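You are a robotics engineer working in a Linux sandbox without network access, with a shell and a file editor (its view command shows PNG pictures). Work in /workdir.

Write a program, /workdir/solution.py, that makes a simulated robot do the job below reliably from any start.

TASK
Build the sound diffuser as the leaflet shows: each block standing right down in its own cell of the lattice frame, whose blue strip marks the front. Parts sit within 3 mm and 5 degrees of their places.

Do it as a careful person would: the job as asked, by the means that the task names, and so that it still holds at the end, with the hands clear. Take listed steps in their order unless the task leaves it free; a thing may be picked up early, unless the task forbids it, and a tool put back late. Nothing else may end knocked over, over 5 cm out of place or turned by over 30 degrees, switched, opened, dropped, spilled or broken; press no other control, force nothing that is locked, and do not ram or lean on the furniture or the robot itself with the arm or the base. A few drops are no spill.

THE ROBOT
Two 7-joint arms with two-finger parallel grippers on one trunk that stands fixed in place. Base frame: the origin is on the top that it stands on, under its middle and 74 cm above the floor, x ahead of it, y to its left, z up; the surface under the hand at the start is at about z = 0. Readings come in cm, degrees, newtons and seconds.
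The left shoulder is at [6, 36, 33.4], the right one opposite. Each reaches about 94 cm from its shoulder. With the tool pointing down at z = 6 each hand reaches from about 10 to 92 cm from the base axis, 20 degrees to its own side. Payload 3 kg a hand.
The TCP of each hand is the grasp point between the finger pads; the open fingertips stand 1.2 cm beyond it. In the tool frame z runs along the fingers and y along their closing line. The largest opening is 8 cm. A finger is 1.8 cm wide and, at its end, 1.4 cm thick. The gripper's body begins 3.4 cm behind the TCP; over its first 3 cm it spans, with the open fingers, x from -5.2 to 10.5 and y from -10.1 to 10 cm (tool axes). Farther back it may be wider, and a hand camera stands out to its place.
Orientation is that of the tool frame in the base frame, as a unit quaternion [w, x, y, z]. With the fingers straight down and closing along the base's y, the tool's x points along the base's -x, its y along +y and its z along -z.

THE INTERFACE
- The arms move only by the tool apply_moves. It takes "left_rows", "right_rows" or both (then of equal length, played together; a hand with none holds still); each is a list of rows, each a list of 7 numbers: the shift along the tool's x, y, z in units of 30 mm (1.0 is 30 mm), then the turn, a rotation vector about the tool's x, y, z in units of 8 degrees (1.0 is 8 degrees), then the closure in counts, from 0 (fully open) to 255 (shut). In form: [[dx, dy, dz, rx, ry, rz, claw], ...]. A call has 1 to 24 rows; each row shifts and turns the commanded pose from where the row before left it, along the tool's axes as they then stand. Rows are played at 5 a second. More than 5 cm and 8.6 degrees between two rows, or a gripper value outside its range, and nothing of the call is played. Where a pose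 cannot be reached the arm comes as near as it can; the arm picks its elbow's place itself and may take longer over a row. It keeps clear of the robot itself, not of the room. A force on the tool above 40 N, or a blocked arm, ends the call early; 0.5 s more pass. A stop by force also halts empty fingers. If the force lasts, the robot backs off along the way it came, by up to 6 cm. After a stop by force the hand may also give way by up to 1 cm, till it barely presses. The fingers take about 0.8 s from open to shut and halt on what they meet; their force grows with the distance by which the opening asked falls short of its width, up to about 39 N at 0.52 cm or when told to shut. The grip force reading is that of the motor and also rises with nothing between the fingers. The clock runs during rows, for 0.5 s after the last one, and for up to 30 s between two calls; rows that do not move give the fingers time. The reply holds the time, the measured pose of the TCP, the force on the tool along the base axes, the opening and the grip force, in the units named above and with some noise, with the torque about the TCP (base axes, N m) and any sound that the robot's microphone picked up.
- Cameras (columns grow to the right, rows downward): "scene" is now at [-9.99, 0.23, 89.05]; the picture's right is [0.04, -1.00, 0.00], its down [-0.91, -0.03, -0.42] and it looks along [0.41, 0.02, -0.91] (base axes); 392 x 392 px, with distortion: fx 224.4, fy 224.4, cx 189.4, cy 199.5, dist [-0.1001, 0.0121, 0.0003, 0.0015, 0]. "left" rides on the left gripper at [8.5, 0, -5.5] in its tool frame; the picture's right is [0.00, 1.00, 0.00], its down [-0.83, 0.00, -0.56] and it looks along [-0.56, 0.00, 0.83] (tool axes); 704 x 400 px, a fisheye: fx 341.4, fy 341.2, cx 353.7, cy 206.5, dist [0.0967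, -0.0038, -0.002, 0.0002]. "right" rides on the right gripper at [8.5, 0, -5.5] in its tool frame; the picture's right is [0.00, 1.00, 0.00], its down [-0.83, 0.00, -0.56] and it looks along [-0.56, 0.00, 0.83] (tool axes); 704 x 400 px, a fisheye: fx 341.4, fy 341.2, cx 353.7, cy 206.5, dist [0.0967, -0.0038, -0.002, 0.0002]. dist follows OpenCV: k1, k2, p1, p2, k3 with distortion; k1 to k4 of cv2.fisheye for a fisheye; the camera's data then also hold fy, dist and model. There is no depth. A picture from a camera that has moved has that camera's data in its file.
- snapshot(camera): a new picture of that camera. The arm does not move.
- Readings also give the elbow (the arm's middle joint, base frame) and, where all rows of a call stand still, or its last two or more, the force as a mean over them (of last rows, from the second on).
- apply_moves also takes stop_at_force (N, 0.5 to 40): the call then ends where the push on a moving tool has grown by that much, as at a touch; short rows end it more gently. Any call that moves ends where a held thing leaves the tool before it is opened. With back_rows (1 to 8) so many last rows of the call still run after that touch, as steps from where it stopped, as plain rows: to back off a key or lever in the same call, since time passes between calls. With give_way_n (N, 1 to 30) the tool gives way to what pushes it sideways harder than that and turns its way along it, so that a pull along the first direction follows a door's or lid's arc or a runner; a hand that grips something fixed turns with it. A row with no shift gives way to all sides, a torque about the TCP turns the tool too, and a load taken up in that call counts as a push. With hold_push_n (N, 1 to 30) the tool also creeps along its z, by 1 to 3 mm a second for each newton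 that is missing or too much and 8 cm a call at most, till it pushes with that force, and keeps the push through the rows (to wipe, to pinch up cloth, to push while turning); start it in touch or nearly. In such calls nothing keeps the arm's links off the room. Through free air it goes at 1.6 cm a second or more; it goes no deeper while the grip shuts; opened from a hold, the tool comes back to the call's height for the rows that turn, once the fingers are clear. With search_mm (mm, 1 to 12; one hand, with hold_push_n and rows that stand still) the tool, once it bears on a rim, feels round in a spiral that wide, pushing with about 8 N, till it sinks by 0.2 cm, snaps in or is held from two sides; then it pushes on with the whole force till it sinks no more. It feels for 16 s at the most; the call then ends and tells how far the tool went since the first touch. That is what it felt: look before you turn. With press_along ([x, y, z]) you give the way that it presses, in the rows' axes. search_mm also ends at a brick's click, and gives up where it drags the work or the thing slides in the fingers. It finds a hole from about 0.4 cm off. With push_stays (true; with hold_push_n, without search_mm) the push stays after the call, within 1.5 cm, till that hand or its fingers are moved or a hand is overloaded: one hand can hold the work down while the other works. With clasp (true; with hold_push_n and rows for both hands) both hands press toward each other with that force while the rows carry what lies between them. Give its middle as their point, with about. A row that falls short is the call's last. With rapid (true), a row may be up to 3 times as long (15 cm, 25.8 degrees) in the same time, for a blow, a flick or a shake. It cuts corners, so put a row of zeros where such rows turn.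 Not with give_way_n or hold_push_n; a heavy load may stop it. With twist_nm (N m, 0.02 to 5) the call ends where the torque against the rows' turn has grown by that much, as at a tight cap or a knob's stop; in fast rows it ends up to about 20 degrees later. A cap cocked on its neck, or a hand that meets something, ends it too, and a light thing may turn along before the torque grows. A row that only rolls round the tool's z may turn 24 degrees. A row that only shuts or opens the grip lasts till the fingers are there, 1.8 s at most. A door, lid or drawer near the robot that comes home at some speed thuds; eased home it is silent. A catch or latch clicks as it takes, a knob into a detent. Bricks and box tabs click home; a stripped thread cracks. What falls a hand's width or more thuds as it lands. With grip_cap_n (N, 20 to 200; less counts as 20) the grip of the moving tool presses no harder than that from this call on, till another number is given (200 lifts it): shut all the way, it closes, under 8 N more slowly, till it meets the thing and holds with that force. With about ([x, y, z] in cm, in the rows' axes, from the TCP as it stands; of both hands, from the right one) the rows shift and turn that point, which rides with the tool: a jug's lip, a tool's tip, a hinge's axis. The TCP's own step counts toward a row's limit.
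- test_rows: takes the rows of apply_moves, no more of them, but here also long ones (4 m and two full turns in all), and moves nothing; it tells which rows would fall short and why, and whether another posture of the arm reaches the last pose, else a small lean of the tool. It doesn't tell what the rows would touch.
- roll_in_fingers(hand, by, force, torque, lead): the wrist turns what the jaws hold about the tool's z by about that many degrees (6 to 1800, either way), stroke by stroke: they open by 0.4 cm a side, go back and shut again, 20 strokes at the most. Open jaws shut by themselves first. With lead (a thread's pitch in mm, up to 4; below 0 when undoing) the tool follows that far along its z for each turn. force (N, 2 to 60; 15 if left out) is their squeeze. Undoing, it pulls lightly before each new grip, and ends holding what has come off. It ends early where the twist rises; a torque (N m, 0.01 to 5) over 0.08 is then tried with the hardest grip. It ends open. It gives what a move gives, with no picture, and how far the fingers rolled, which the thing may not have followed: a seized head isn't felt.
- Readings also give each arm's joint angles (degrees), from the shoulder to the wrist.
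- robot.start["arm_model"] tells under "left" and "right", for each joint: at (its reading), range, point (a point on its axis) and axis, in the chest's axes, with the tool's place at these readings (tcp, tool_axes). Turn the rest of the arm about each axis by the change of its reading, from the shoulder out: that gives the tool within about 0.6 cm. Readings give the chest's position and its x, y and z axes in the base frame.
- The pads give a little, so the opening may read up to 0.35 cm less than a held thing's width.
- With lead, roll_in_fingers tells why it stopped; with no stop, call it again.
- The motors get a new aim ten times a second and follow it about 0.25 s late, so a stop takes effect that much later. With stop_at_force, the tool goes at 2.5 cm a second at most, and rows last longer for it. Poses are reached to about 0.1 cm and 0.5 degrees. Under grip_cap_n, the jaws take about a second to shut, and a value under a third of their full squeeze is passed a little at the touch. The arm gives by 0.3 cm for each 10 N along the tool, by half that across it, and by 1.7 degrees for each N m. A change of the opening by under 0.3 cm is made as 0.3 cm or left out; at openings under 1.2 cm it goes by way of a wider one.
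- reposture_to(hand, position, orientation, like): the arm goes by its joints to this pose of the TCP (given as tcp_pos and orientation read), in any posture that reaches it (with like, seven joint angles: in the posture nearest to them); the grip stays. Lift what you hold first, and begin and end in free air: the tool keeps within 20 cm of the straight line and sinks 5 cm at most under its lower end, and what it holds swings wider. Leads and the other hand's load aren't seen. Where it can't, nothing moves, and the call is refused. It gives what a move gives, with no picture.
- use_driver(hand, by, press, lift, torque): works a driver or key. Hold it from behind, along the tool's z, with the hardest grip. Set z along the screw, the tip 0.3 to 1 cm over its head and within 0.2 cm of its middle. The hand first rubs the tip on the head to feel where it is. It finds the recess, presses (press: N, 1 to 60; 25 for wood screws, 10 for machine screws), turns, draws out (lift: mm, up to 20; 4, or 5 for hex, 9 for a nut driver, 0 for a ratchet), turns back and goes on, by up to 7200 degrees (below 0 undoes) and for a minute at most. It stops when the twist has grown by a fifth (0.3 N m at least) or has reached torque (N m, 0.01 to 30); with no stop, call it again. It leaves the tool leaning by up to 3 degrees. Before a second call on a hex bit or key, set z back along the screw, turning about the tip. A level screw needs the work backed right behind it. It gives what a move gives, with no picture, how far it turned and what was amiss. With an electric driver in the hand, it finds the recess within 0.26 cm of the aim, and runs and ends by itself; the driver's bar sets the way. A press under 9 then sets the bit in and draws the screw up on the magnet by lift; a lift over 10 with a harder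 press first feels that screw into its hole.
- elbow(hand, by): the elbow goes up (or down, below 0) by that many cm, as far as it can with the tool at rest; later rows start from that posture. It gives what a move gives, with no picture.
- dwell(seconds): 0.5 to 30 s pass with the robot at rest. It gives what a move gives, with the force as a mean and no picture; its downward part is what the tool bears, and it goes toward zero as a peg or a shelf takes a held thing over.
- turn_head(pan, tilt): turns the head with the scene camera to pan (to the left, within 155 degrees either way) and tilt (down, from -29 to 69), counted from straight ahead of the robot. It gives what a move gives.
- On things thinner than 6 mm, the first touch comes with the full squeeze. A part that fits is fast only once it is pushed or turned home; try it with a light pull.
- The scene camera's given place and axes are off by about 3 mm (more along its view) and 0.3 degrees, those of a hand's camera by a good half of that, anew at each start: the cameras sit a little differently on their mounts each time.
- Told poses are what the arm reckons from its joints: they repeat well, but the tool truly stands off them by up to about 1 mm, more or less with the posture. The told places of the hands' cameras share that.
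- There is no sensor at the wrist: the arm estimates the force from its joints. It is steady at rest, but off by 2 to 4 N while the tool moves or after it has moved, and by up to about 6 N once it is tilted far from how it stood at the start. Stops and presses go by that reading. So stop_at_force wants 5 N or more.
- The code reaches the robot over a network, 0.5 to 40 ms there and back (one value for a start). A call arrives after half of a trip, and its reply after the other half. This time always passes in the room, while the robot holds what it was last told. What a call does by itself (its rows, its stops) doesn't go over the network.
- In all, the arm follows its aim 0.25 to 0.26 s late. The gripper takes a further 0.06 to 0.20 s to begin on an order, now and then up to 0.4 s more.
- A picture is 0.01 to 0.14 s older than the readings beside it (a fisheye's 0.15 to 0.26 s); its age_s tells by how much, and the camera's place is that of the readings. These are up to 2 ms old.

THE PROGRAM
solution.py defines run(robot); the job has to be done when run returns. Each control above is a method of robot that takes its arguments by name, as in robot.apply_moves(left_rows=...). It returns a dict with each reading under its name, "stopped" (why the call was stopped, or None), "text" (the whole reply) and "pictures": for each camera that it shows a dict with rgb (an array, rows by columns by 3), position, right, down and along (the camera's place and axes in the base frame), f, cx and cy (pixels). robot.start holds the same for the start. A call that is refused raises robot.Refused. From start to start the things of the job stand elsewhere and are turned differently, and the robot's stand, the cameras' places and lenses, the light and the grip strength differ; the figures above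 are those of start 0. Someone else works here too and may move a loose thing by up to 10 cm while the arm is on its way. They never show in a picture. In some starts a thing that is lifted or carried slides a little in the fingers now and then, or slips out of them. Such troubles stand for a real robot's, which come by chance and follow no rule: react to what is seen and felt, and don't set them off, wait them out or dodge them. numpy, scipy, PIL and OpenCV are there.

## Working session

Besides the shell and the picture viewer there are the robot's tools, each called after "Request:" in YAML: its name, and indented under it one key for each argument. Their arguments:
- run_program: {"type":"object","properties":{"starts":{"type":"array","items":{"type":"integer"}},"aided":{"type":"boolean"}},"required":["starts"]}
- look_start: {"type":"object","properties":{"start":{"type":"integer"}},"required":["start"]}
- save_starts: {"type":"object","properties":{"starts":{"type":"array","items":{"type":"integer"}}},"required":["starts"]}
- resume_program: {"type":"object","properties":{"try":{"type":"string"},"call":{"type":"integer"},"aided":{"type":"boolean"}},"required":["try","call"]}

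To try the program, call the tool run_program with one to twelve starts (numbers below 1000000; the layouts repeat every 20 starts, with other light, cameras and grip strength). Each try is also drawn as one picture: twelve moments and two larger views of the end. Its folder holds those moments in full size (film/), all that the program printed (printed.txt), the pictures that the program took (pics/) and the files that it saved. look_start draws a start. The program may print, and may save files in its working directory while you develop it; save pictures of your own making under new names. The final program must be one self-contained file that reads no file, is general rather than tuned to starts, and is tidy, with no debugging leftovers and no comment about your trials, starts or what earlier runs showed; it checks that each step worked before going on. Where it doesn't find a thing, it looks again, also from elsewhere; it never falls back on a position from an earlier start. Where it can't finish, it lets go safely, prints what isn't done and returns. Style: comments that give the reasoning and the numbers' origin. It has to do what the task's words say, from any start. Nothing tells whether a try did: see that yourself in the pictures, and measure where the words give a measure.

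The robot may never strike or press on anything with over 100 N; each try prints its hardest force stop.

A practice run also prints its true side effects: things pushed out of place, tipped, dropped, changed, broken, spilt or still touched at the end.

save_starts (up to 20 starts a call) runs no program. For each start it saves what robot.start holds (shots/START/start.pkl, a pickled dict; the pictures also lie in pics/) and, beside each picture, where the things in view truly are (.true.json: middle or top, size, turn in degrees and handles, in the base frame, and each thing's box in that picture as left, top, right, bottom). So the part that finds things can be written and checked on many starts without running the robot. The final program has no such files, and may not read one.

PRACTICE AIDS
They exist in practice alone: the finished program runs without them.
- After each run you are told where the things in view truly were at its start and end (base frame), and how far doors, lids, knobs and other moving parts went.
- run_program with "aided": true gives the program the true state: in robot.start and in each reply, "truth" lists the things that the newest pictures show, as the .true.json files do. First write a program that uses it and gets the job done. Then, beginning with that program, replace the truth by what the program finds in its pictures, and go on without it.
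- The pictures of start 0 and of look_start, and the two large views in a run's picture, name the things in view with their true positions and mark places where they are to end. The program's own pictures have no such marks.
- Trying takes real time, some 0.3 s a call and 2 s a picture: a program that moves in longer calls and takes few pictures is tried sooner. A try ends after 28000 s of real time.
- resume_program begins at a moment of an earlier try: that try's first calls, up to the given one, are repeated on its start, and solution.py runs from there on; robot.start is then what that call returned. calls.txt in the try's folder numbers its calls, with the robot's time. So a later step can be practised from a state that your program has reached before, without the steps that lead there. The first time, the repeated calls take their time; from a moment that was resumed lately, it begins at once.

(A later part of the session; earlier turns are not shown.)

```bash
cd /workdir; cat src/e_job.py
```

```text
# ---------------------------------------------------------------- the job

# The camera mast's round foot, its neck, the plate that juts out over it, its pole; the arms' feet.
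ROBOT_PARTS = [Box.between([-5, -4.6, 0], [4.6, 4.6, 5]), Box.between([-5, -2.7, 0], [4.6, 2.7, 10.3]),
               Box.between([-6, -2.7, 7.5], [8.1, 2.7, 10.5]), Box(Pose([-4, 0, 45], turned(y=-8)), [2.5, 2.0, 36]),
               *(Box(Pose([3, SHOULDER[1] * side, 15]), [10, 8, 15]) for side in (1, -1))]
LEAST_ROOM = 0.25                 # the hand's box model and the fitted poses are good to about this
LET_GO = 4.8                      # the opening that frees a block without touching its neighbours
STAND_OFF = 4.2                   # backed off this far from the deepest grip, the tips are 1 cm over the block
CARRY_ROOM = 3.0                  # round a carried block, as it may slide in the fingers
TIPS_TOGETHER = 1.2               # the opening at which both fingertips bear on a block's top
ATTEMPTS = 20                     # moves and recoveries that one block may take

# hold is the tool's pose in the block's axes, and the hand comes in and leaves along away. in_way are
# the loose blocks that must go first. The purpose is to "seat" the block, to "stand" or "lay" it on a
# spot aside, or to "drag" it by the stroke.
Grasp = collections.namedtuple("Grasp", "purpose merit arm block hold away opening in_way stroke",
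                               defaults=[np.zeros(3)])


class GiveUp(Exception):
    """The job cannot be finished."""


def holds_on(block):
    """The ways to have a block between the fingers: (turn of its axes, TCP, pitch, opening, merit)."""
    half = block.half[2]
    for turn in LIKE_TURNS:
        upward = (block.pose @ turn).axes[2]
        if block.lean < 25:
            # A deep grip outlasts a slide; a shallow one keeps the hand over taller neighbours.
            # Deeper than 2 cm, the block's top leaves the camera's picture.
            points = [((0, 0, half - depth), merit) for depth, merit
                      in ((2.0, 0.8), (1.5, 0.7), (1.0, 0.4), (0.6, -0.2), (0.2, -0.9)) if upward[2] > 0]
        else:
            points = [((rise * np.sign(upward[0]), 0, along), merit) for along in (half - 1.5, 0.0)
                      for rise, merit in ((0.8, 0.5), (1.8, -0.7))]
        for (point, merit), pitch, opening in itertools.product(points, range(-120, 121, 12), (5.6, 4.7)):
            yield turn, point, pitch, opening, merit + 0.25 * (opening - 5.6)


def upward(pose):
    """As steeply up as the fingers can go without moving sideways against what is between them."""
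    closing = pose.axes[:, 1]
    return unit(UP - closing * closing[2])


class Job:
    def __init__(self, robot):
        self.robot = robot
        self.arms = [Arm(robot, "left"), Arm(robot, "right")]
        self.arm = self.arms[0]           # the one at work
        self.frame = self.plan = None
        self.fixed, self.loose, self.placed, self.spots = list(ROBOT_PARTS), [], {}, []
        self.held = None                  # the block in the fingers, in the tool's frame
        self.last_seen = np.zeros(3)      # where the block in work was last known to be
        self.kept_free = []               # the room that a grasp needs which waits for a block to be moved
        self.standable = {}               # what can_stand has found out since the last move
        self.tried = []                   # the poses of all grasps so far
        self.random = np.random.default_rng(0)

    def obstacles(self, but=None):
        return [box for box in [*self.fixed, *self.loose, *self.placed.values()] if box is not but]

    def forearm_is_clear(self, arm, pose):
        """With the hand tilted, the forearm comes down among tall things; the robot's own it avoids itself.

        The arm picks its elbow's place, which shifts the forearm's end by up to 4 cm at a tilt of 60.
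        """
        return clearance([arm.forearm_end(pose)], self.obstacles()[len(ROBOT_PARTS):], 5.0) > pose.tilt / 15

    def free_cells(self, colour):
        return [cell for cell in self.plan if self.plan[cell] == colour and cell not in self.placed]

    def to_do(self):
        return [colour for colour in LENGTH for _ in self.free_cells(colour)]

    def missing(self, colour):
        return len(self.free_cells(colour)) - sum(block.colour == colour for block in self.loose)

    def seated(self, cell, frame=None):
        """The block that belongs in a cell, where it belongs."""
        colour = self.plan[cell]
        middle = [(1.5 - cell[0]) * PITCH, (1.5 - cell[1]) * PITCH, FLOOR + LENGTH[colour] / 2]
        return Block(colour, (frame or self.frame) @ Pose(middle))

    def is_seated(self, block, cell):
        """The cell itself keeps a block within 1 mm of its place; one caught on the rim is 1.5 cm too high."""
        miss = block.pose.place - self.seated(cell).pose.place
        return np.hypot(*miss[:2]) < 0.45 and abs(miss[2]) < 0.3 and block.lean < 3.5

    # ------------------------------------------------------------ getting about

    def route(self, goal, lowest, by_middle):
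        """Up or down, across, and down: the lowest clear way to a pose, or None."""
        start, obstacles = self.arm.pose, [TABLE, *self.obstacles()]
        hand = hand_boxes(SIDE if self.held else FULL_OPENING)
        margins = [1.5 if isinstance(box, Block) else 0.2 for box in obstacles]   # fixed boxes are generous

        def clear(pose):
            return ((gaps(carried(hand, pose), obstacles, 1.5) >= margins).all()
                    and self.forearm_is_clear(self.arm, pose)
                    and not (self.held and clearance([self.held.carried_by(pose)], obstacles) < CARRY_ROOM - 0.2))

        for height in np.arange(max(lowest, goal.place[2]), 46, 1.5):
            first, last = start.at_height(height), goal.at_height(height)
            corners = [[30, 0]] if by_middle else [[start.place[0], goal.place[1]], [goal.place[0], start.place[1]]]
            ways = [[first, Pose([*corner, height], end.axes), last] for corner in corners for end in (goal, start)]
            for way in ways if by_middle else [[first, last], *ways]:
                if clear(first) and all(clear(pose) for a, b in zip(way, way[1:])
                                        for pose in self.arm.between(a, b, 2.0)):
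                    return [*way, goal]
        return None

    def way_to(self, goal, *then):
        """A clear route to a pose, if the arm can go along it and on through some more poses."""
        for lowest, by_middle in ((0, False), (0, True), (30, False)):
            way = self.route(goal, lowest, by_middle)
            if way and self.arm.reaches([*way, *then]):
                return way
        return None

    def take_turn(self, arm):
        """Only one arm is over the table at a time."""
        self.arm.get_ready()
        if arm is not self.arm:
            self.arm.park()
            self.arm = arm
            arm.get_ready()

    def looks_from(self, goals):
        """Pictures from those of some poses that the arm can get to."""
        for goal in goals:
            way = self.way_to(goal)
            if way:
                self.arm.follow(way)
                yield self.arm.look()

    def overlook(self, arm):
        """Two pictures from high up, which take in the middle and this arm's half of the table."""
        self.take_turn(arm)
        return [arm.look(), *self.looks_from([camera_pose([30, 26 * arm.side, 43], -90 * arm.side, 25)])]

    def look_round(self, point):
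        """Up to three close pictures of a place, from different sides."""
        aimed = Pose([point[0], point[1], 0])
        poses = [aimed @ Pose(axes=turned(z=heading)) @ camera_pose([-10, 0, max(point[2], 6) + 22], 0, 10)
                 for heading in range(0, 360, 45)]
        self.take_turn(min(self.arms, key=lambda arm: sorted(map(arm.strain, poses))[4] + 0.2 * (arm is not self.arm)))
        poses = sorted((pose for pose in poses if self.arm.strain(pose) < 1.2), key=self.arm.wrist)
        return list(itertools.islice(self.looks_from(poses[::2] + poses[1::2]), 3))

    # ------------------------------------------------------------ getting to know the scene

    def seek_frame(self, views):
        """Find the frame in some pictures, or in more from elsewhere; what is fixed round it goes by its pose."""
        elsewhere = (camera_pose([x, y, 40], heading, 15)
                     for x, y, heading in ((18, 0, 0), (30, -12, 90), (42, 0, 180)))
        self.frame = next(filter(None, map(find_frame, itertools.chain(views, self.looks_from(elsewhere)))), None)
        if not self.frame:
            raise GiveUp("the frame was not found")
        lattice = 2 * PITCH + WALL / 2
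        self.fixed += carried([Box.between([-lattice, -lattice, 0], [lattice, lattice, RIM]),
                               Box.between([-JIG_HALF, -JIG_HALF, 0], [JIG_HALF, JIG_HALF, JIG_TOP]),
                               *itertools.starmap(Box.between, SURROUNDINGS)], self.frame)

    def read_leaflet(self):
        """The leaflet stands behind the frame, with the plan at its lower right."""
        for view in self.looks_from(self.frame @ camera_pose([x, y, z], 0, pitch) for x, y, z, pitch
                                    in ((3, -12, 33, 0), (0, -4, 34, 0), (-4, -10, 36, -10), (6, -18, 36, 5))):
            reading = read_plan(view, self.frame)
            if reading:
                self.plan, sheet = reading
                self.fixed.append(sheet)
                return
        raise GiveUp("the leaflet could not be read")

    def calibrate_arm(self, high_view):
        """Pictures of the lattice from all round, with the fingertips 3 cm over the tallest block."""
        arm, views = self.arm, [high_view]
        for turn in (0, 25):
            views += self.looks_from(
                self.frame @ Pose(axes=turned(z=turn)) @ camera_pose([x, y * arm.side, 22], heading * arm.side)
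                for x, y, heading in ((11, 0, -180), (0, 12, -90), (-11, 0, 0), (-6, -9, 30)))
            mount, offset, share = calibrate(views, self.frame, [])
            note("calib", len(views), mount.place, rotation_vector(mount.axes), offset.apply(self.frame.place) - self.frame.place, rotation_vector(offset.axes), share) #DEV
            if len(views) > 3 and share > 0.6:
                arm.mount, arm.offset = mount, offset
                return
        raise GiveUp(f"the {arm.name} camera's pictures do not fit the lattice")

    def prepare(self):
        """Find the frame, the plan, each arm's errors and the blocks, before anything is touched."""
        for arm in self.arms:
            arm.draw_back()
        self.arms[1].park()
        overviews = []
        for arm in self.arms:
            views = self.overlook(arm)
            if not self.frame:
                self.seek_frame(views)
                self.read_leaflet()
            self.calibrate_arm(views[0])
            for view in views:
                view.pose = arm.offset @ view.told @ arm.mount
            overviews += views
        for colour in ("teal", "orange", "black", "white"):     # the plainest first: they hide the others
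            self.loose += find_standing(colour, overviews, self.obstacles(), 4)
        note("loose", [(b.colour[0], b.pose.place[:2].round(1).tolist(), round(float(b.q), 2)) for b in self.loose]) #DEV
        self.last_seen = self.frame.place
        self.hunt(overviews)
        self.spots = bare_spots(overviews, self.obstacles())

    def survey(self):
        """Look over the table again: keep the loose blocks that are where they were, and hunt for the rest."""
        views = [view for arm in sorted(self.arms, key=lambda arm: arm is not self.arm) for view in self.overlook(arm)]
        for block in list(self.loose):
            fitted, quality = confirm(block, views, self.obstacles(but=block))
            if quality < LEAST_QUALITY:
                note("gone", block.colour, block.pose.place, quality) #DEV
                self.loose.remove(block)
            else:
                block.pose = fitted.pose
        self.hunt(views)
        upset = [cell for cell, block in self.placed.items() if top_is_wrong(block, views, self.obstacles(but=block))]
        for cell in upset:
            note("UPSET", cell) #DEV
            self.last_seen = self.placed.pop(cell).pose.place
            self.hunt(views)

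    def hunt(self, overviews):
        """Find the blocks that are missing, however they lie, by close looks at all that has their colour."""
        close = {}

        def views_near(point):
            place = next((place for place in close if np.hypot(*(point - place)[:2]) < 8), tuple(point))
            if place not in close:
                close[place] = self.look_round(point)
            return close[place]

        for colour in ("teal", "orange", "black", "white"):
            for _ in range(self.missing(colour)):
                views = overviews + views_near(self.last_seen)
                upright = [block.pose.place for block in find_standing(colour, overviews, self.obstacles(), 1)]
                likely = itertools.islice(likely_points(colour, views, self.obstacles(), self.last_seen), 6)
                for point in itertools.chain(upright, likely):
                    block, quality = find_fallen(colour, point, overviews + views_near(point), self.obstacles(),
                                                 self.random)
                    note("hunt", colour, point, block.pose.place, "lean", block.lean, "q", quality, len(views_near(point))) #DEV
                    if quality > LEAST_QUALITY:
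                        cells = [cell for cell in self.free_cells(colour) if self.is_seated(block, cell)]
                        if cells:
                            self.placed[cells[0]] = self.seated(cells[0])
                        else:
                            self.loose.append(block)
                        break

    # ------------------------------------------------------------ choosing

    def room(self, boxes, but=None):
        """The loose blocks that are in the way of some boxes, and the room (up to 1 cm) without those."""
        obstacles = [TABLE, *self.obstacles(but)]
        gap = gaps(boxes, obstacles, 1.0)
        in_way = {box for box, room in zip(obstacles, gap) if room < LEAST_ROOM and box in self.loose}
        return in_way, min(room for box, room in zip(obstacles, gap) if box not in in_way)

    def settings(self, arm, held, but=None):
        """The ways to seat a held block in a free cell, the best first: (merit, cell, pose, in_way)."""
        ways = []
        for cell in self.free_cells(held.colour):
            seated = self.seated(cell)
            covering = {block for block in self.loose if block is not but and clearance([seated], [block]) < 0}
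            for pose in (seated.pose @ turn @ held.pose.inverse() for turn in LIKE_TURNS):
                # Tilted further, the camera no longer sees both the block's top and a side.
< truncated lines 276-374 >
...                                 for arm, other in out_of_reach):
                continue
            self.take_turn(grasp.arm)
            near = pose.shifted(grasp.away * STAND_OFF)
            hover = near.at_height(max(16.0, near.place[2] + 3))
            way = self.way_to(hover, near, pose, end, near.shifted(grasp.stroke), hover.shifted(grasp.stroke))
            if not way:
                out_of_reach.append((grasp.arm, end))
                continue
            note("choose", grasp.arm.name, grasp.block.colour, grasp.block.pose.place, round(pose.heading), "tilt", round(pose.tilt), "depth", grasp.block.half[2] - abs(grasp.hold.place[2]), grasp.opening, "merit", grasp.merit, grasp.purpose, grasp.stroke[:2] if grasp.stroke.any() else "", "in_way", len(grasp.in_way), "failed", len(out_of_reach)) #DEV
            if not grasp.in_way:
                return grasp, way
            choice = len(waiting) < 3 and self.choose(grasp.in_way, (*waiting, grasp.block))
            if choice:
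                self.kept_free += [box for there in (pose, end) for box in carried(hand_boxes(grasp.opening), there)]
                return choice
            stuck |= grasp.in_way
        return None

    # ------------------------------------------------------------ taking

    def sight(self, block):
        """Look at a loose block, and bring its pose up to date. Tells whether it is there."""
        view, others = self.arm.look(), self.obstacles(but=block)
        fitted, share = fit_block(block, [view], others, STANDS)
        note("sight", (fitted.pose.place - block.pose.place) * 10, rotation_vector(fitted.pose.axes @ block.pose.axes.T), round(share, 2)) #DEV
        keep("sight", block=block, others=others) #DEV
        if share > 0.5:
            block.pose = fitted.pose
        return share > 0.35

    def approach(self, grasp, way):
        """Bring the fingers to just over a block. Returns the tool's pose for the grasp, as last seen."""
        arm, block = self.arm, grasp.block
        self.last_seen = block.pose.place
        arm.grip(FULL_OPENING)
        arm.follow(way)
        self.sight(block)
        arm.grip(grasp.opening)
        self.tried.append(block.pose @ grasp.hold)
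        arm.follow([self.tried[-1].shifted(grasp.away * STAND_OFF)], feel=9)
        # Someone may have moved it while the hand came down.
        if not self.sight(block):
            self.loose.remove(block)
            raise Trouble("the block is not where it was")
        return block.pose @ grasp.hold

    def drag(self, grasp, way):
        """Draw a block out of a place where the fingers cannot get round it, and see where it ends up."""
        arm, pose = self.arm, self.approach(grasp, way)
        arm.follow([pose.shifted(UP * 1.5)], feel=8)
        arm.move(pose.shifted(-UP * 0.8), feel=6, stride=0.3)
        # The arm gives by 0.3 cm for 10 N, so this is the press that it keeps through the stroke.
        arm.move(arm.pose.shifted(-UP * 0.3))
        arm.move(arm.pose.shifted(grasp.stroke), feel=20, stride=1.1)
        self.loose.remove(grasp.block)
        self.last_seen = arm.pose.place
        arm.follow([arm.pose.shifted(UP * STAND_OFF)])
        self.survey()

    def take(self, grasp, way):
        """Grip a block and lift it clear; the opening tells whether the fingers have it."""
        arm, block, pose = self.arm, grasp.block, self.approach(grasp, way)
        arm.follow([pose.shifted(grasp.away * (STAND_OFF - 0.5)), pose], feel=8)
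        arm.grip(0)
        self.loose.remove(block)
        if not arm.holds_block:
            raise Trouble("the fingers did not close on the block")
        self.held = block.carried_by(arm.pose.inverse())
        arm.follow([arm.pose.shifted(grasp.away * STAND_OFF)])

    def measure(self):
        """Bring the held block's pose up to date. Returns the picture, or None if the block has slid."""
        view, old = self.arm.look(), self.held
        keep("measure", block=self.held.carried_by(self.arm.pose), others=self.obstacles(), frame=self.frame) #DEV
        self.held = fit_held(self.held, self.arm.pose, view, self.obstacles())
        share = max(f[1] for f in FITS) #DEV
        note("measure", "SLID" if self.held.pose.distance(old.pose) > 0.5 else "", self.held.pose.place, "chg", (self.held.pose.place - old.pose.place) * 10, rotation_vector(self.held.pose.axes @ old.pose.axes.T), round(share, 2)) #DEV
        return view if self.held.pose.distance(old.pose) < 0.8 else None

    def aligned(self, target):
        """The tool's pose that brings the held block to a pose, by the least turn."""
        return min((target @ turn @ self.held.pose.inverse() for turn in LIKE_TURNS),
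                   key=lambda pose: np.linalg.norm(pose.axes - self.arm.pose.axes))

    def let_go(self):
        """Open just enough to free what is between the fingers, and draw them up clear of it."""
        self.held, self.last_seen = None, self.arm.pose.place
        self.arm.grip(max(LET_GO, min(self.arm.opening + 0.8, FULL_OPENING)))
        self.arm.follow([self.arm.pose.shifted(upward(self.arm.pose) * (STAND_OFF + 0.3))])

    # ------------------------------------------------------------ setting aside

    def restings(self, arm, held, standing):
        """All ways to set a held block down on a spot, standing or lying: (merit, block, tool's pose)."""
        obstacles = self.obstacles() + self.kept_free
        rest = Pose(UP * held.half[2]) if standing else Pose(UP * SIDE / 2, turned(y=90))
        holds = [Pose(axes=turned(z=heading)) @ rest for heading in range(0, 180, 30)]
        holds = [(hold, hold @ turn @ held.pose.inverse()) for hold in holds for turn in LIKE_TURNS]
        holds = [(hold, pose) for hold, pose in holds if pose.tilt < 65 and abs(pose.axes[2, 1]) < 0.5
                 and clearance(carried(hand_boxes(LET_GO), pose), [TABLE]) > LEAST_ROOM]
        for spot in self.spots:
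            space = clearance([Box(Pose(spot + UP), [1, 1, 1])], obstacles, 11.0)      # up to half a hand's width
            for hold, pose in holds if space > 2 else ():
                block, pose = Block(held.colour, hold.shifted(spot)), pose.shifted(spot)
                if ((strain := arm.strain(pose)) < 0.8 and self.forearm_is_clear(arm, pose)
                        and clearance([block, *carried(hand_boxes(LET_GO), pose)], obstacles, 1.1) > 1.0):
                    yield space / 4 - 3 * strain, block, pose

    def can_stand(self, arm, colour, pitch):
        """Whether an arm has a spot to stand up a block that it grips near the end at some pitch."""
        if (arm, colour, pitch) not in self.standable:
            held = Block(colour, tool_pose([0, 0, LENGTH[colour] / 2 - 1.0], 0, pitch).inverse())
            self.standable[arm, colour, pitch] = any(self.restings(arm, held, True))
        return self.standable[arm, colour, pitch]

    def best_restings(self):
        """Standing if the grip allows it; else lying where the next grasp can stand it up; else anyhow."""
        def ranked(standing):
            return [way[1:] for way in sorted(self.restings(self.arm, self.held, standing), key=lambda way: -way[0])]

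        yield from ranked(True)
        lying = ranked(False)
        yield from ((block, pose) for block, pose in lying[:100] if any(
            grasp.purpose == "stand" and grasp.merit > -3.6 for grasp in self.grasps(block)))
        yield from lying

    def carry_aside(self):
        """Bring the held block over a spot. Returns it as it is to rest there."""
        out_of_reach = []
        for block, pose in self.best_restings():
            if all(pose.distance(other) > 7 for other in out_of_reach):
                way = self.way_to(pose.shifted(UP * CARRY_ROOM), pose)
                if way:
                    note("aside", block.pose.place, round(block.lean), round(pose.heading), round(pose.tilt), "failed", len(out_of_reach)) #DEV
                    dev_drop(self, way) #DEV
                    self.arm.follow(way)
                    return block
                out_of_reach.append(pose)
        self.put_down()
        raise Trouble("there is no spot to set the block down")

    def put_down(self):
        """Lower the held block where the hand is, till it rests, and let go."""
        self.arm.move(self.arm.pose.at_height(FINGERTIP), feel=7, stride=1.0)
        self.let_go()

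    def set_aside(self):
        """Set the held block down where there is room, upright if the grip allows it."""
        for _ in range(3):
            block = self.carry_aside()
            if self.measure():
                break
        arm, pose = self.arm, self.aligned(block.pose)
        arm.follow([pose.shifted(UP * 2)], feel=8)
        arm.move(pose.shifted(-UP * 0.8), feel=7, stride=0.3)
        note("down", self.held.carried_by(arm.pose).pose.place - block.pose.place) #DEV
        self.let_go()
        if not self.sight(block):
            raise Trouble("the block did not stay where it was set down")
        self.loose.append(block)

    # ------------------------------------------------------------ setting in

    def carry_to_cell(self):
        """Bring the held block over a free cell of its colour, if this grip allows that. Tells which."""
        for _, cell, goal, in_way in self.settings(self.arm, self.held):
            around = [block.top[2] for other, block in self.placed.items()
                      if max(abs(other[0] - cell[0]), abs(other[1] - cell[1])) == 1]
            way = not in_way and self.way_to(goal.shifted(UP * (max([RIM, *around]) + CARRY_ROOM - FLOOR)), goal)
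            if way:
                note("carry", cell, round(goal.heading), "height", way[0].place[2], len(way), "merit", _) #DEV
                dev_drop(self, way) #DEV
                self.arm.follow(way)
                return cell
        return None

    def lower_into(self, cell):
        """Line the held block up by a picture of it and of the lattice, and lower it. Tells if it went in."""
        arm, view = self.arm, self.measure()
        if not view:
            return False
        frame = frame_as_seen(view, self.frame, [self.held.carried_by(arm.pose), *self.loose, *self.placed.values()])
        goal = self.aligned(self.seated(cell, frame).pose)
        foot = min((self.held.top, self.held.foot), key=lambda end: goal.apply(end)[2])
        arm.follow([goal.at_height(arm.pose.place[2])])
        arm.trim(goal, foot)
        if not arm.move(arm.pose.at_height(goal.place[2] + RIM + 0.4 - FLOOR), feel=8):
            return False
        arm.trim(goal, foot)
        # The aim lies under the cell's floor, so that the move always ends by touch.
        arm.move(arm.pose.at_height(goal.place[2] - 1.3), feel=7, stride=0.3)
        note("foot", arm.pose.apply(foot), (arm.pose.apply(foot) - self.seated(cell).foot) * 10) #DEV
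        if arm.pose.apply(foot)[2] > FLOOR + 0.5:
            arm.feel_in()
            note("foot2", arm.pose.apply(foot), (arm.pose.apply(foot) - self.seated(cell).foot) * 10) #DEV
        return arm.pose.apply(foot)[2] < RIM - 0.8

    def set_in(self):
        """Seat the held block. Tells whether it is out of the hand."""
        for _ in range(4):
            cell = self.carry_to_cell()
            if not cell:
                break
            if self.lower_into(cell):
                self.let_go()
                view, others = self.arm.look(), self.obstacles()
                block, share = fit_block(self.seated(cell), [view], others, (0.2, 0.2, 0.5, 1, 1, 3))
                keep("placed", block=self.seated(cell), others=others, frame=self.frame) #DEV
                note("placed", (block.pose.place - self.seated(cell).pose.place) * 10, block.lean, share) #DEV
                if share < 0.4 or not self.is_seated(block, cell):
                    raise Trouble("the block does not stand right in its cell")
                self.placed[cell] = self.seated(cell)
                return True
        return False

    # ------------------------------------------------------------ the whole

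    def recover(self):
        """After a trouble, get the hand empty and up, and find out where everything is."""
        if self.held and self.arm.holds_block:
            self.arm.follow([self.arm.pose.shifted(UP * CARRY_ROOM)])
            self.measure()
            self.set_aside()
        elif self.arm.claw == SHUT:
            self.let_go()
        self.survey()

    def step(self, colour):
        """Seat one block of a colour, or do one of the moves that lead to that."""
        self.kept_free, self.standable = [], {}
        blocks = [block for block in self.loose if block.colour == colour]
        # A block that has fallen comes first, before more are seated round it and hem it in.
        fallen = [block for block in blocks if min(block.foot[2], block.top[2]) > 1]
        choice = self.choose(fallen) or self.choose([block for block in blocks if block not in fallen])
        if not choice:
            raise Trouble(f"no {colour} block can be taken")
        grasp, way = choice
        if grasp.purpose == "drag":
            self.drag(grasp, way)
        else:
            self.take(grasp, way)
            if not (grasp.purpose == "seat" and self.set_in()):
                self.set_aside()

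    def build(self):
        """Seat the colours in the leaflet's order, till a last look over the table finds all cells filled."""
        trouble, checked, attempts = None, False, collections.Counter()
        while self.to_do() or not checked:
            attempts[len(self.placed)] += 1
            if attempts[len(self.placed)] > ATTEMPTS:
                raise GiveUp(trouble or "no block could be brought to its cell")
            try:
                checked = False
                if trouble or not self.to_do():
                    self.recover()
                    checked = True
                else:
                    self.step(self.to_do()[0])
                trouble = None
            except (Trouble, self.robot.Refused) as error:
                note("TROUBLE", error) #DEV
                print(f"With {len(self.placed)} blocks in: {error}. Looking again.")
                trouble = error

    def withdraw(self):
        """Leave the hands empty and clear of the work."""
        if self.arm.holds_block:
            with contextlib.suppress(Trouble):
                self.put_down()
        if self.arm.claw == SHUT:
            self.let_go()
        self.arm.get_ready()


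def run(robot):
    job = Job(robot)
    try:
        job.prepare()
        job.build()
    except (GiveUp, Trouble, robot.Refused) as reason:
        left_over = ", ".join(job.to_do()) if job.plan else "all sixteen"
        print(f"Not done ({reason}). Blocks that are not in their cells: {left_over or 'none known'}.")
    try:
        job.withdraw()
    except (Trouble, robot.Refused) as reason:
        print(f"The {job.arm.name} hand could not be drawn back ({reason}).")
```

View /workdir/runs/033_start113/film.png

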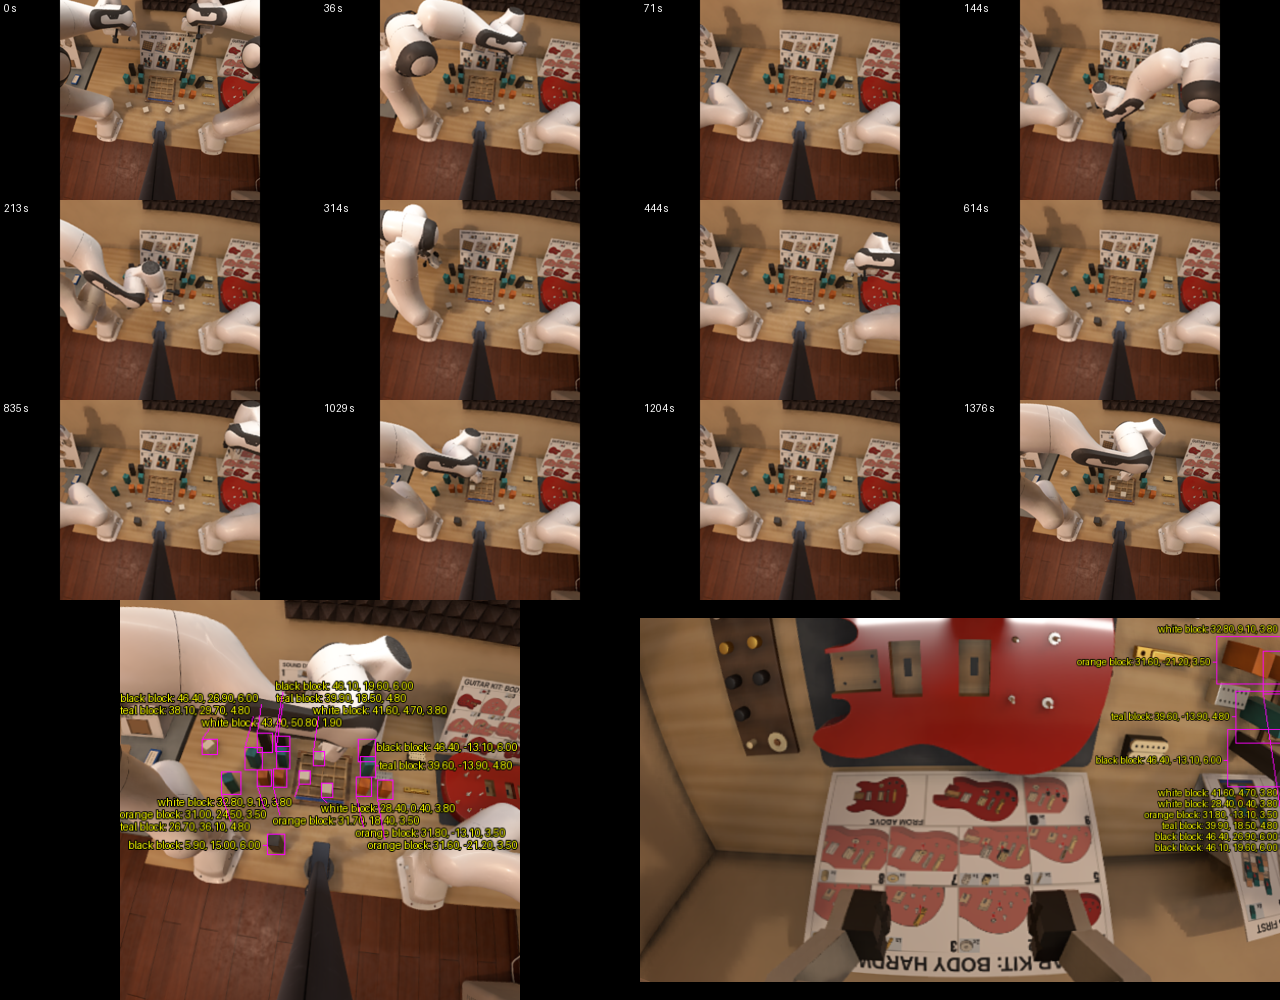

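```bash
cd /workdir; sed -n 272,378p src/e_job.py; cat src/c_blocks.py
```

```text
            seated = self.seated(cell)
            covering = {block for block in self.loose if block is not but and clearance([seated], [block]) < 0}
            for pose in (seated.pose @ turn @ held.pose.inverse() for turn in LIKE_TURNS):
                # Tilted further, the camera no longer sees both the block's top and a side.
                if pose.tilt < 28 and (strain := arm.strain(pose.at_height(12))) < 1.5:
                    in_way, room = self.room(carried(hand_boxes(LET_GO), pose), but)
                    if room > LEAST_ROOM and self.forearm_is_clear(arm, pose):
                        ways.append((room - strain - 2 * len(in_way | covering), cell, pose, in_way | covering))
        return sorted(ways, key=lambda way: -way[0])

    def grasps(self, block):
        """All grasps of a block that nothing hinders but other loose blocks. Each extra carry costs 2."""
        to_seat = block.colour == self.to_do()[0]

        @functools.cache
        def settings(arm, point, pitch):
            held = Block(block.colour, tool_pose(point, 0, pitch).inverse())
            return self.settings(arm, held, block) if to_seat and abs(pitch) < 28 else []

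        for turn, point, pitch, opening, merit in holds_on(block):
            grip = tool_pose(point, 0, pitch)
            pose, hand = block.pose @ turn @ grip, hand_boxes(opening)
            if pose.tilt > 62 or clearance(carried(hand[4:], pose), [block]) < LEAST_ROOM:
                continue
            # Under something that juts out, the hand has to come in along its fingers.
            for away in (upward(pose), -pose.axes[:, 2]):
                shifts = (0 * UP, away * STAND_OFF, away * STAND_OFF + UP * 4)
                in_way, room = self.room([box for shift in shifts for box in carried(hand, pose.shifted(shift))], block)
                if room > LEAST_ROOM:
                    break
            else:
                continue
            stands_up = abs(pitch) <= 60 and clearance(carried(hand, grip.shifted(UP * block.half[2])), [TABLE]) > 0.3
            merit += room - 2 * len(in_way) - max(pose.tilt, abs(pitch) * stands_up) / 30
            for arm in self.arms:
                strain = arm.strain(pose.shifted(away * STAND_OFF))
                if strain > 1.8 or not self.forearm_is_clear(arm, pose):
                    continue
                for seating, _, _, hindering in settings(arm, point, pitch)[:1]:
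                    yield Grasp("seat", merit - strain + min(seating - 0.6, 0), arm, block, turn @ grip, away,
                                opening, in_way | hindering)
                stands = stands_up and (block.lean < 25 or self.can_stand(arm, block.colour, pitch))
                purpose, cost = ("stand", 2.5) if stands else ("lay", 6)
                yield Grasp(purpose, merit - strain - cost, arm, block, turn @ grip, away, opening, in_way)

    def strokes(self, block):
        """The straight ways on which a block can slide into the open, in steps of 2 cm: for each
        direction a list of (stroke, how much less hemmed in it lies there, loose blocks on the way)."""
        obstacles = self.obstacles(but=block)
        before = gaps([block], obstacles, 12.0)
        for heading in range(0, 360, 15):
            steps, in_way = [], set()
            for stroke in np.outer(np.arange(2, 25, 2), self.frame.axes @ turned(z=heading)[:, 0]):
                gap = gaps([block.carried_by(Pose(stroke))], obstacles, 12.0)
                in_way = in_way | set(itertools.compress(obstacles, gap < np.minimum(before, 0.5) - 0.3))
                if not in_way <= set(self.loose):
                    break
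                steps.append((stroke, sum(np.exp(-max(was, 0) / 4) - np.exp(-max(now, 0) / 4) for box, was, now
                                          in zip(obstacles, before, gap) if box in self.fixed), in_way))
            yield steps

    def drags(self, block):
        """All ways to draw a block into the open with the fingertips pressed on its top."""
        hand, directions = hand_boxes(TIPS_TOGETHER), list(self.strokes(block))
        for along, heading, pitch in itertools.product((0, 1, -1), range(0, 360, 45), (0, 15, -15, 30, -30)):
            pose = tool_pose(block.pose.apply([0, 0, along * (block.half[2] - 2)]), self.frame.heading + heading, pitch)
            while clearance(carried(hand, pose), [block]) < 0:
                pose = pose.shifted(UP * 0.2)
            for arm, steps in itertools.product(self.arms, directions):
                under_hand = set()
                for stroke, gain, in_way in [(0 * UP, 0, set()), *steps]:
                    there = pose.shifted(stroke)
                    hindering, room = self.room(carried(hand, there), block)
                    strain, under_hand = arm.strain(there), under_hand | hindering
                    if room < LEAST_ROOM + 0.3 or strain > 1.5 or not self.forearm_is_clear(arm, there):
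                        break
                    if gain > 0.1:
                        merit = (4 * gain - np.linalg.norm(stroke) / 20 - abs(pitch) / 60 - abs(along) / 2 - strain
                                 - len(in_way | under_hand))
                        yield Grasp("drag", merit, arm, block, block.pose.inverse() @ pose, UP, TIPS_TOGETHER,
                                    in_way | under_hand, stroke)

    def ranked(self, blocks):
        """All grasps of some blocks, the best first, and after them all drags."""
        def rank(grasp):
            # If the block is still here after a grasp from this side, that one failed: prefer another.
            pose = grasp.block.pose @ grasp.hold
            near = [tried for tried in self.tried if np.abs(tried.place - pose.place).max() < 3]
            merit = grasp.merit - 2 * sum(pose.distance(tried) < 3 for tried in near)
            # Among grasps of about the same merit, the arm at work comes first.
            return -(merit // 0.6), grasp.arm is not self.arm, -merit

        yield from sorted((grasp for block in blocks for grasp in self.grasps(block)), key=rank)
        yield from sorted((grasp for block in blocks for grasp in self.drags(block)), key=rank)

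    def choose(self, blocks, waiting=()):
        """The best grasp of one of some blocks, or of what stands in its way; with the route to it."""
        out_of_reach, stuck = [], set(waiting)
        for grasp in self.ranked(blocks):
            pose = grasp.block.pose @ grasp.hold
            end = pose.shifted(grasp.stroke)
            if grasp.in_way & stuck or any(arm is grasp.arm and end.distance(other) < 1.2
                                           for arm, other in out_of_reach):
                continue
            self.take_turn(grasp.arm)
            near = pose.shifted(grasp.away * STAND_OFF)
            hover = near.at_height(max(16.0, near.place[2] + 3))

# ---------------------------------------------------------------- the blocks

TABLE = Box.between([-100, -100, -5], [100, 100, 0])
TABLE_EDGE = -8.0                 # the table ends some 12 cm behind the robot's middle
LEAST_QUALITY = 0.3               # a real block scores 0.45 to 0.9, a chance likeness about 0.1
STANDS = (1.0, 1.0, 0.1, 0.3, 0.3, 15.0)     # the spread of a block that stands on something level


DBG = [] #DEV
@functools.lru_cache
def border_samples(colour):
    """Points along the border of a block's faces: place, face normal, outward, along."""
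    half, axis, samples = np.array([SIDE, SIDE, LENGTH[colour]]) / 2, np.eye(3), []
    for normal, outward, along in itertools.permutations(range(3)):
        for a, b in itertools.product((-1, 1), repeat=2):
            for at in np.linspace(0.7 - half[along], half[along] - 0.7, 4 if along < 2 else 6):
                place = half * (a * axis[normal] + b * axis[outward]) + at * axis[along]
                samples.append((place, a * axis[normal], b * axis[outward], axis[along]))
    return np.array(samples).transpose(1, 0, 2)


def evidence(colour, places, axes, views, others, inset):
    """For each of many poses of a block, two figures up to 1: how far its colour is right just inside
    the borders of its faces, and how much more the picture changes across them than within."""
    border, normals, outwards = (part @ axes.transpose(0, 2, 1) for part in border_samples(colour)[:3])
    border = border + places[:, None]
    # White's shaded faces look like the table; of any block, one face looks up by 0.58 or more.
    telling = normals[..., 2] > (0.55 if colour == "white" else -1)
    sums = np.zeros((4, len(places)))
    for view in views:
        weight = (normals * unit(view.pose.place - border)).sum(2)
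        used = weight > 0.1
        used[used] = view.sees((border - inset * outwards)[used], others)
        deep, inner, outer = (view.hues_at(border[used] + step * inset * outwards[used]) for step in (-2.5, -1, 1))
        change = (np.abs(inner - outer) - np.abs(inner - deep)) @ [1, 0.7, 0.7]
        tone, edge = np.zeros((2, *used.shape))
        tone[used], edge[used] = likeness(colour, inner - view.table), np.clip(change / 0.2, -0.5, 1)
        sums += (np.array([tone * telling, telling, edge, np.ones_like(edge)]) * weight * used).sum(2)
    return sums[0] / (sums[1] + 2), sums[2] / (sums[3] + 4)       # what is hardly seen cannot score high


def block_scores(colour, places, axes, views, others, inset=0.3):
    tone, edge = evidence(colour, places, axes, views, others, inset)
    return tone * (0.3 + 0.7 * edge)


def block_score(block, views, others):
    return block_scores(block.colour, block.pose.place[None], block.pose.axes[None], views, others, 0.2)[0]


def fit_block(block, views, others, spread, reaches=(0.5, 0.3, 0.15, 0.1), axes=np.eye(3)):
    """Fit a block to the edges in the pictures. Returns it, and the share of edges borne out.

    spread says how far it may shift along and turn about the axes; reaches are in cm.
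    """
    border, normals, outwards, alongs = border_samples(block.colour)

    def moved(values):
        return Pose(block.pose.place + axes @ values[:3], turned(*axes @ values[3:]) @ block.pose.axes)

    def misses(values):
        pose = moved(values)
        return np.concatenate([edges.misses(view.project(pose.apply(places))) for view, places, edges in measured])

    values = np.zeros(6)
    for reach in reaches:
        pose, measured, pixels = moved(values), [], 0
        for view in views:
            to_eye = unit(view.pose.place - pose.apply(border)) @ pose.axes
            facing, next_facing = (normals * to_eye).sum(1)[:, None], (outwards * to_eye).sum(1)[:, None]
            # The edges are rounded: an outline lies where the line of sight grazes the rounding.
            bulge = np.where(next_facing < 0, facing * outwards - next_facing * normals, normals + outwards)
            places = border + ROUNDING * (unit(bulge) - normals - outwards)
            # An edge between two faces counts once, and only if both look wide enough to part it
            # from the outline.
            used = ((facing > 0) & ((next_facing < 0) | ((next_facing > 0.15) & (facing > next_facing))))[:, 0]
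            used &= view.sees(pose.apply(places), others)
            if used.any():
                pixels = max(2, round(reach * view.focal[0] / np.linalg.norm(view.pose.place - pose.place)))
                measured.append((view, places[used], Edges(
                    view, pose.apply(places[used]), 0.3 * alongs[used] @ pose.axes.T,
                    outwards[used] @ pose.axes.T, pixels)))
        if not measured:
            return block, 0.0
        weights = np.concatenate([edges.weight for _, _, edges in measured])
        values = adjust(misses, weights, values, spread, pixels / 2)
    share = (weights * (np.abs(misses(values)) < 1.2)).sum() / max(len(weights), 16)
    DBG[:] = [measured, misses(values), weights] #DEV
    return Block(block.colour, moved(values)), share


def fit_held(held, tool, view, others):
    """A held block's pose in the tool's frame.

    It may have slid and turned between the pads, so all such poses are tried; the best few are fitted.
    """
    x, z, pitch = (part.ravel() for part in np.meshgrid(np.arange(-2.4, 2.5, 0.2), np.arange(-0.8, 3.1, 0.2),
                                                        np.arange(-39, 40, 3)))
    turns = Rotation.from_rotvec(np.outer(pitch, [0, 1, 0]), degrees=True).as_matrix()
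    places, axes = turns @ held.pose.place + np.c_[x, 0 * x, z], turns @ held.pose.axes
    pinched = (np.abs(np.einsum("ni,nij->nj", [0, 0, 0.9] - places, axes)) < held.half + 0.4).all(1)
    places, axes = tool.apply(places[pinched]), tool.axes @ axes[pinched]
    scores = evidence(held.colour, places, axes, [view], others, 0.15)[1]
    starts = [held.carried_by(tool)]
    for _ in range(8):
        best = scores.argmax()
        starts.append(Block(held.colour, Pose(places[best], axes[best])))
        apart = np.linalg.norm(places - places[best], axis=1) + 2 * np.linalg.norm(axes - axes[best], axis=(1, 2))
        scores[apart < 0.8] = -1
    fits = []
    for start in starts:
        # The pads leave it free in their plane only.
        block, share = fit_block(start, [view], others, (0.3, 0.05, 0.3, 0.5, 2, 0.5), (0.25, 0.15, 0.1), tool.axes)
        edge = evidence(held.colour, block.pose.place[None], block.pose.axes[None], [view], others, 0.1)[1][0]
        # Wrong poses can score nearly as high, turned ones above all when only an end face shows. So
        # the pose known before gives way only to a clearly better one.
        turn = np.linalg.norm(rotation_vector(block.pose.axes @ starts[0].pose.axes.T))
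        fits.append((block, (share + edge) / 2 + 0.1 * (start is starts[0]) - min(turn / 150, 0.15)))
    FITS[:] = fits #DEV
    return max(fits, key=lambda fit: fit[1])[0].carried_by(tool.inverse())
FITS = [] #DEV


def top_is_wrong(block, views, others):
    """Whether the pictures show the place of a block's top well, and not in the block's colour."""
    x, y = grid(*[np.linspace(-1.2, 1.2, 5)] * 2)
    points = block.pose.apply(np.stack([x, y, block.half[2] + 0 * x], -1))
    tones = np.concatenate([likeness(block.colour, view.hues_at(points) - view.table)[view.sees(points, others)]
                            for view in views])
    note("top", block.colour, len(tones), tones.mean() if len(tones) else 0) #DEV
    return len(tones) >= 25 and tones.mean() < 0.05


def best_standing(colour, foot, views, others, reach):
    """The best upright pose within reach of a foot point."""
    steps = np.linspace(-reach, reach, 5)
    poses = [Block.standing(colour, foot + [x, y, 0], heading).pose
             for x, y, heading in itertools.product(steps, steps, range(0, 90, 15))]
    places, axes = np.array([pose.place for pose in poses]), np.array([pose.axes for pose in poses])
    return Block(colour, poses[block_scores(colour, places, axes, views, others).argmax()])


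def confirm(block, views, others, spread=STANDS):
    """The block fitted to the pictures, and how well its edges and its colour bear that out."""
    block, share = fit_block(block, views, others, spread)
    return block, share * block_score(block, views, others)


def find_standing(colour, views, others, count):
    """Up to count blocks of a colour that stand on the table, besides the things already known."""
    x, y = grid(np.arange(-6, 62, 0.4), np.arange(-48, 48, 0.4))
    tops = np.stack([x, y, LENGTH[colour] + 0 * x], -1)
    total, seen = 0, 0.3
    for view in views:
        sees = view.sees(tops)
        total, seen = total + sees * likeness(colour, view.hues_at(tops) - view.table), seen + sees
    # A top is a patch of its colour, not a wide field of it like the floor beyond the table.
    promise = cv2.GaussianBlur(cv2.blur(total / seen, (7, 7)), (0, 0), 1.5) - cv2.blur(total / seen, (31, 31))
    guesses = []
    while promise.max() > 0.25 and len(guesses) < 24:
        foot = tops.reshape(-1, 3)[promise.argmax()] * [1, 1, 0]
        promise[np.hypot(x - foot[0], y - foot[1]) < 2.2] = 0
        if clearance([Box(Pose(foot + 2.5 * UP), [1.0, 1.0, 1.0])], others) > 0:
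            guess = best_standing(colour, foot, views, others, 1.0)
            guesses.append((block_score(guess, views, others), guess))
    found = []
    for _, guess in sorted(guesses, key=lambda pair: -pair[0]):
        if len(found) < count and clearance([guess], others + found) > -0.8:
            block, quality = confirm(guess, views, others + found)
            block.q = quality #DEV
            if quality > LEAST_QUALITY:
                found.append(block)
    return found


def likely_points(colour, views, others, near):
    """Points in space that look like this colour in all pictures, the likeliest first."""
    points = np.stack(np.meshgrid(np.arange(-6.0, 62), np.arange(-48.0, 49), np.arange(1.0, 20), indexing="ij"), -1)
    backdrops = [box for box in others
                 if (box.colour == colour if isinstance(box, Block) else box.corners()[:, 2].max() > RIM + 1)]
    total, seen = 0, 0.5
    for view in views:
        # A line of sight tells nothing if it goes on to a known block of that colour, or to what may
        # be of any colour: the leaflet, the robot, the floor beyond the table's edge.
        eye = view.pose.place
        behind = eye + (points - eye) * eye[2] / np.maximum(eye[2] - points[..., 2:], 1)
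        sees = view.sees(points, others) & view.sees(behind, backdrops, 0.3) & (behind[..., 0] > TABLE_EDGE)
        total, seen = total + sees * likeness(colour, view.hues_at(points) - view.table), seen + sees
    promise = gaussian_filter((total / seen) ** 2, 0.8) / (1 + np.linalg.norm(points - near, axis=-1) / 25)
    while promise.max() > 0.03:
        point = points.reshape(-1, 3)[promise.argmax()]
        promise[np.linalg.norm(points - point, axis=-1) < 5] = 0
        yield point


def find_fallen(colour, point, views, others, random):
    """The block, in any pose, that takes in a point and is borne out best, and its quality.

    Many poses are drawn, half of them flat on a face, and then ever closer ones round the best.
    """
    half, count = np.array([SIDE, SIDE, LENGTH[colour]]) / 2, 2000
    flat = (Rotation.from_rotvec(np.outer(random.uniform(0, np.pi, count), UP))
            * Rotation.from_rotvec(np.outer(random.random(count) < 0.75, [0, np.pi / 2, 0])))
    turns = Rotation.concatenate([flat, Rotation.random(count, random)])
    places = point - turns.apply(random.uniform(-1, 1, (2 * count, 3)) * half)
    for inset, shift, swing in ((0.8, 0.7, 10), (0.6, 0.5, 8), (0.5, 0.4, 6), (0.4, 0.25, 4), (0.3, 0.15, 2),
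                                (0.3, 0, 0)):
        axes = turns.as_matrix()
        places[:, 2] = np.maximum(places[:, 2], np.abs(axes[:, 2]) @ half)      # not under the table
        best = np.argsort(-block_scores(colour, places, axes, views, others, inset))[:40].repeat(16)
        fresh = (np.arange(len(best)) % 16 > 0)[:, None]
        places = places[best] + fresh * random.normal(0, shift, (len(best), 3))
        turns = Rotation.from_rotvec(fresh * random.normal(0, swing, (len(best), 3)), degrees=True) * turns[best]
    fits = [confirm(Block(colour, Pose(place, axes)), views, others, (1, 1, 1, 10, 10, 10))
            for place, axes in zip(places[::64], turns.as_matrix()[::64])]
    # A block cannot be where another is, nor float in the air.
    blocks = [box for box in others if isinstance(box, Block)]
    return max(((block, quality * (clearance([block], blocks) > -0.6) * (clearance([block], [TABLE, *others]) < 0.6))
                for block, quality in fits), key=lambda fit: fit[1])


def bare_spots(views, known):
    """Places on the table, 3 cm apart, with nothing unknown within 7 cm: there it has its own hue."""
    x, y = grid(np.arange(-4.0, 62), np.arange(-48.0, 49))
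    points = np.stack([x, y, 0 * x], -1)
    seen = np.array([view.sees(points, known, 1.5) for view in views])
    hues = np.array([view.hues_at(points) - view.table for view in views])
    odd = (seen & (np.abs(hues[..., 1] - hues[..., 0]) > 0.25)).sum(0) > seen.sum(0) / 2
    bare = cv2.distanceTransform(np.pad(~odd, 1).astype(np.uint8), cv2.DIST_L2, 3)[1:-1, 1:-1] > 7
    return points[bare & (x % 3 == 0) & (y % 3 == 0)]
```

```bash
cd /workdir; wc -l runs/033_start113/calls.txt; head -c 1500 runs/033_start113/calls.txt; ls runs/033_start113/pics | wc -l; ls runs/033_start113/pics | head -100 | tr '\n' ' '
```

```text
828 runs/033_start113/calls.txt
1 0.8 s apply_moves
2 3.4 s apply_moves
3 4.3 s apply_moves
4 5.1 s apply_moves
5 12.3 s apply_moves
6 13.3 s apply_moves
7 14.2 s apply_moves
8 16.9 s reposture_to
9 17.8 s apply_moves
10 20.1 s reposture_to
11 21.2 s dwell
12 21.3 s snapshot
13 21.4 s test_rows
14 23.1 s apply_moves
15 23.9 s apply_moves
16 25.0 s dwell
17 25.1 s snapshot
18 30.8 s test_rows
19 31.9 s apply_moves
20 35.6 s apply_moves
21 36.3 s apply_moves
22 37.5 s dwell
23 37.5 s snapshot
24 41.8 s test_rows
25 43.2 s apply_moves
26 48.3 s apply_moves
27 49.0 s apply_moves
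28 50.2 s dwell
29 50.2 s snapshot
30 50.3 s test_rows
31 53.3 s apply_moves
32 54.0 s apply_moves
33 55.1 s dwell
34 55.2 s snapshot
35 55.3 s test_rows
36 58.2 s apply_moves
37 59.0 s apply_moves
38 60.1 s dwell
39 60.1 s snapshot
40 60.2 s test_rows
41 61.7 s apply_moves
42 62.4 s apply_moves
43 63.5 s dwell
44 63.6 s snapshot
45 65.6 s apply_moves
46 68.8 s reposture_to
47 71.2 s reposture_to
48 73.6 s reposture_to
49 74.8 s dwell
50 74.8 s snapshot
51 74.9 s test_rows
52 76.8 s apply_moves
53 77.5 s apply_moves
54 78.6 s dwell
55 78.7 s snapshot
56 78.8 s test_rows
57 80.5 s apply_moves
58 84.1 s apply_moves
59 84.8 s apply_moves
60 86.0 s dwell
61 86.0 s snapshot
62 86.1 s test_rows
63 89.0 s apply_moves
64 89.8 s apply_moves
65 90.9 s dwell
66 90.9 s snapshot
67 91.1 s test_rows
68 94.1 s apply_moves
69 94.8 s apply_moves
70 96.0 s dwell
71 96.0 s snapshot
72 96.2 s test_rows
73 97.5 s apply_moves
74 98.2 s apply_moves
75 99.4 s 274
000_left.json 000_left.png 000_right.json 000_right.png 000_scene.json 000_scene.png 015_left.json 015_left.png 021_left.json 021_left.png 029_left.json 029_left.png 037_left.json 037_left.png 043_left.json 043_left.png 049_left.json 049_left.png 054_left.json 054_left.png 062_right.json 062_right.png 068_right.json 068_right.png 075_right.json 075_right.png 081_right.json 081_right.png 087_right.json 087_right.png 092_right.json 092_right.png 103_right.json 103_right.png 108_right.json 108_right.png 123_right.json 123_right.png 128_right.json 128_right.png 134_left.json 134_left.png 139_left.json 139_left.png 148_left.json 148_left.png 154_left.json 154_left.png 159_left.json 159_left.png 169_left.json 169_left.png 175_left.json 175_left.png 180_left.json 180_left.png 190_left.json 190_left.png 195_left.json 195_left.png 206_left.json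 206_left.png 213_left.json 213_left.png 224_left.json 224_left.png 228_left.json 228_left.png 243_left.json 243_left.png 248_left.json 248_left.png 254_right.json 254_right.png 259_right.json 259_right.png 269_left.json 269_left.png 274_left.json 274_left.png 279_left.json 279_left.png 289_left.json 289_left.png 294_left.json 294_left.png 300_left.json 300_left.png 313_right.json 313_right.png 319_right.json 319_right.png 324_right.json 324_right.png 336_right.json 336_right.png 340_right.json 340_right.png 354_right.json 354_right.png 
```

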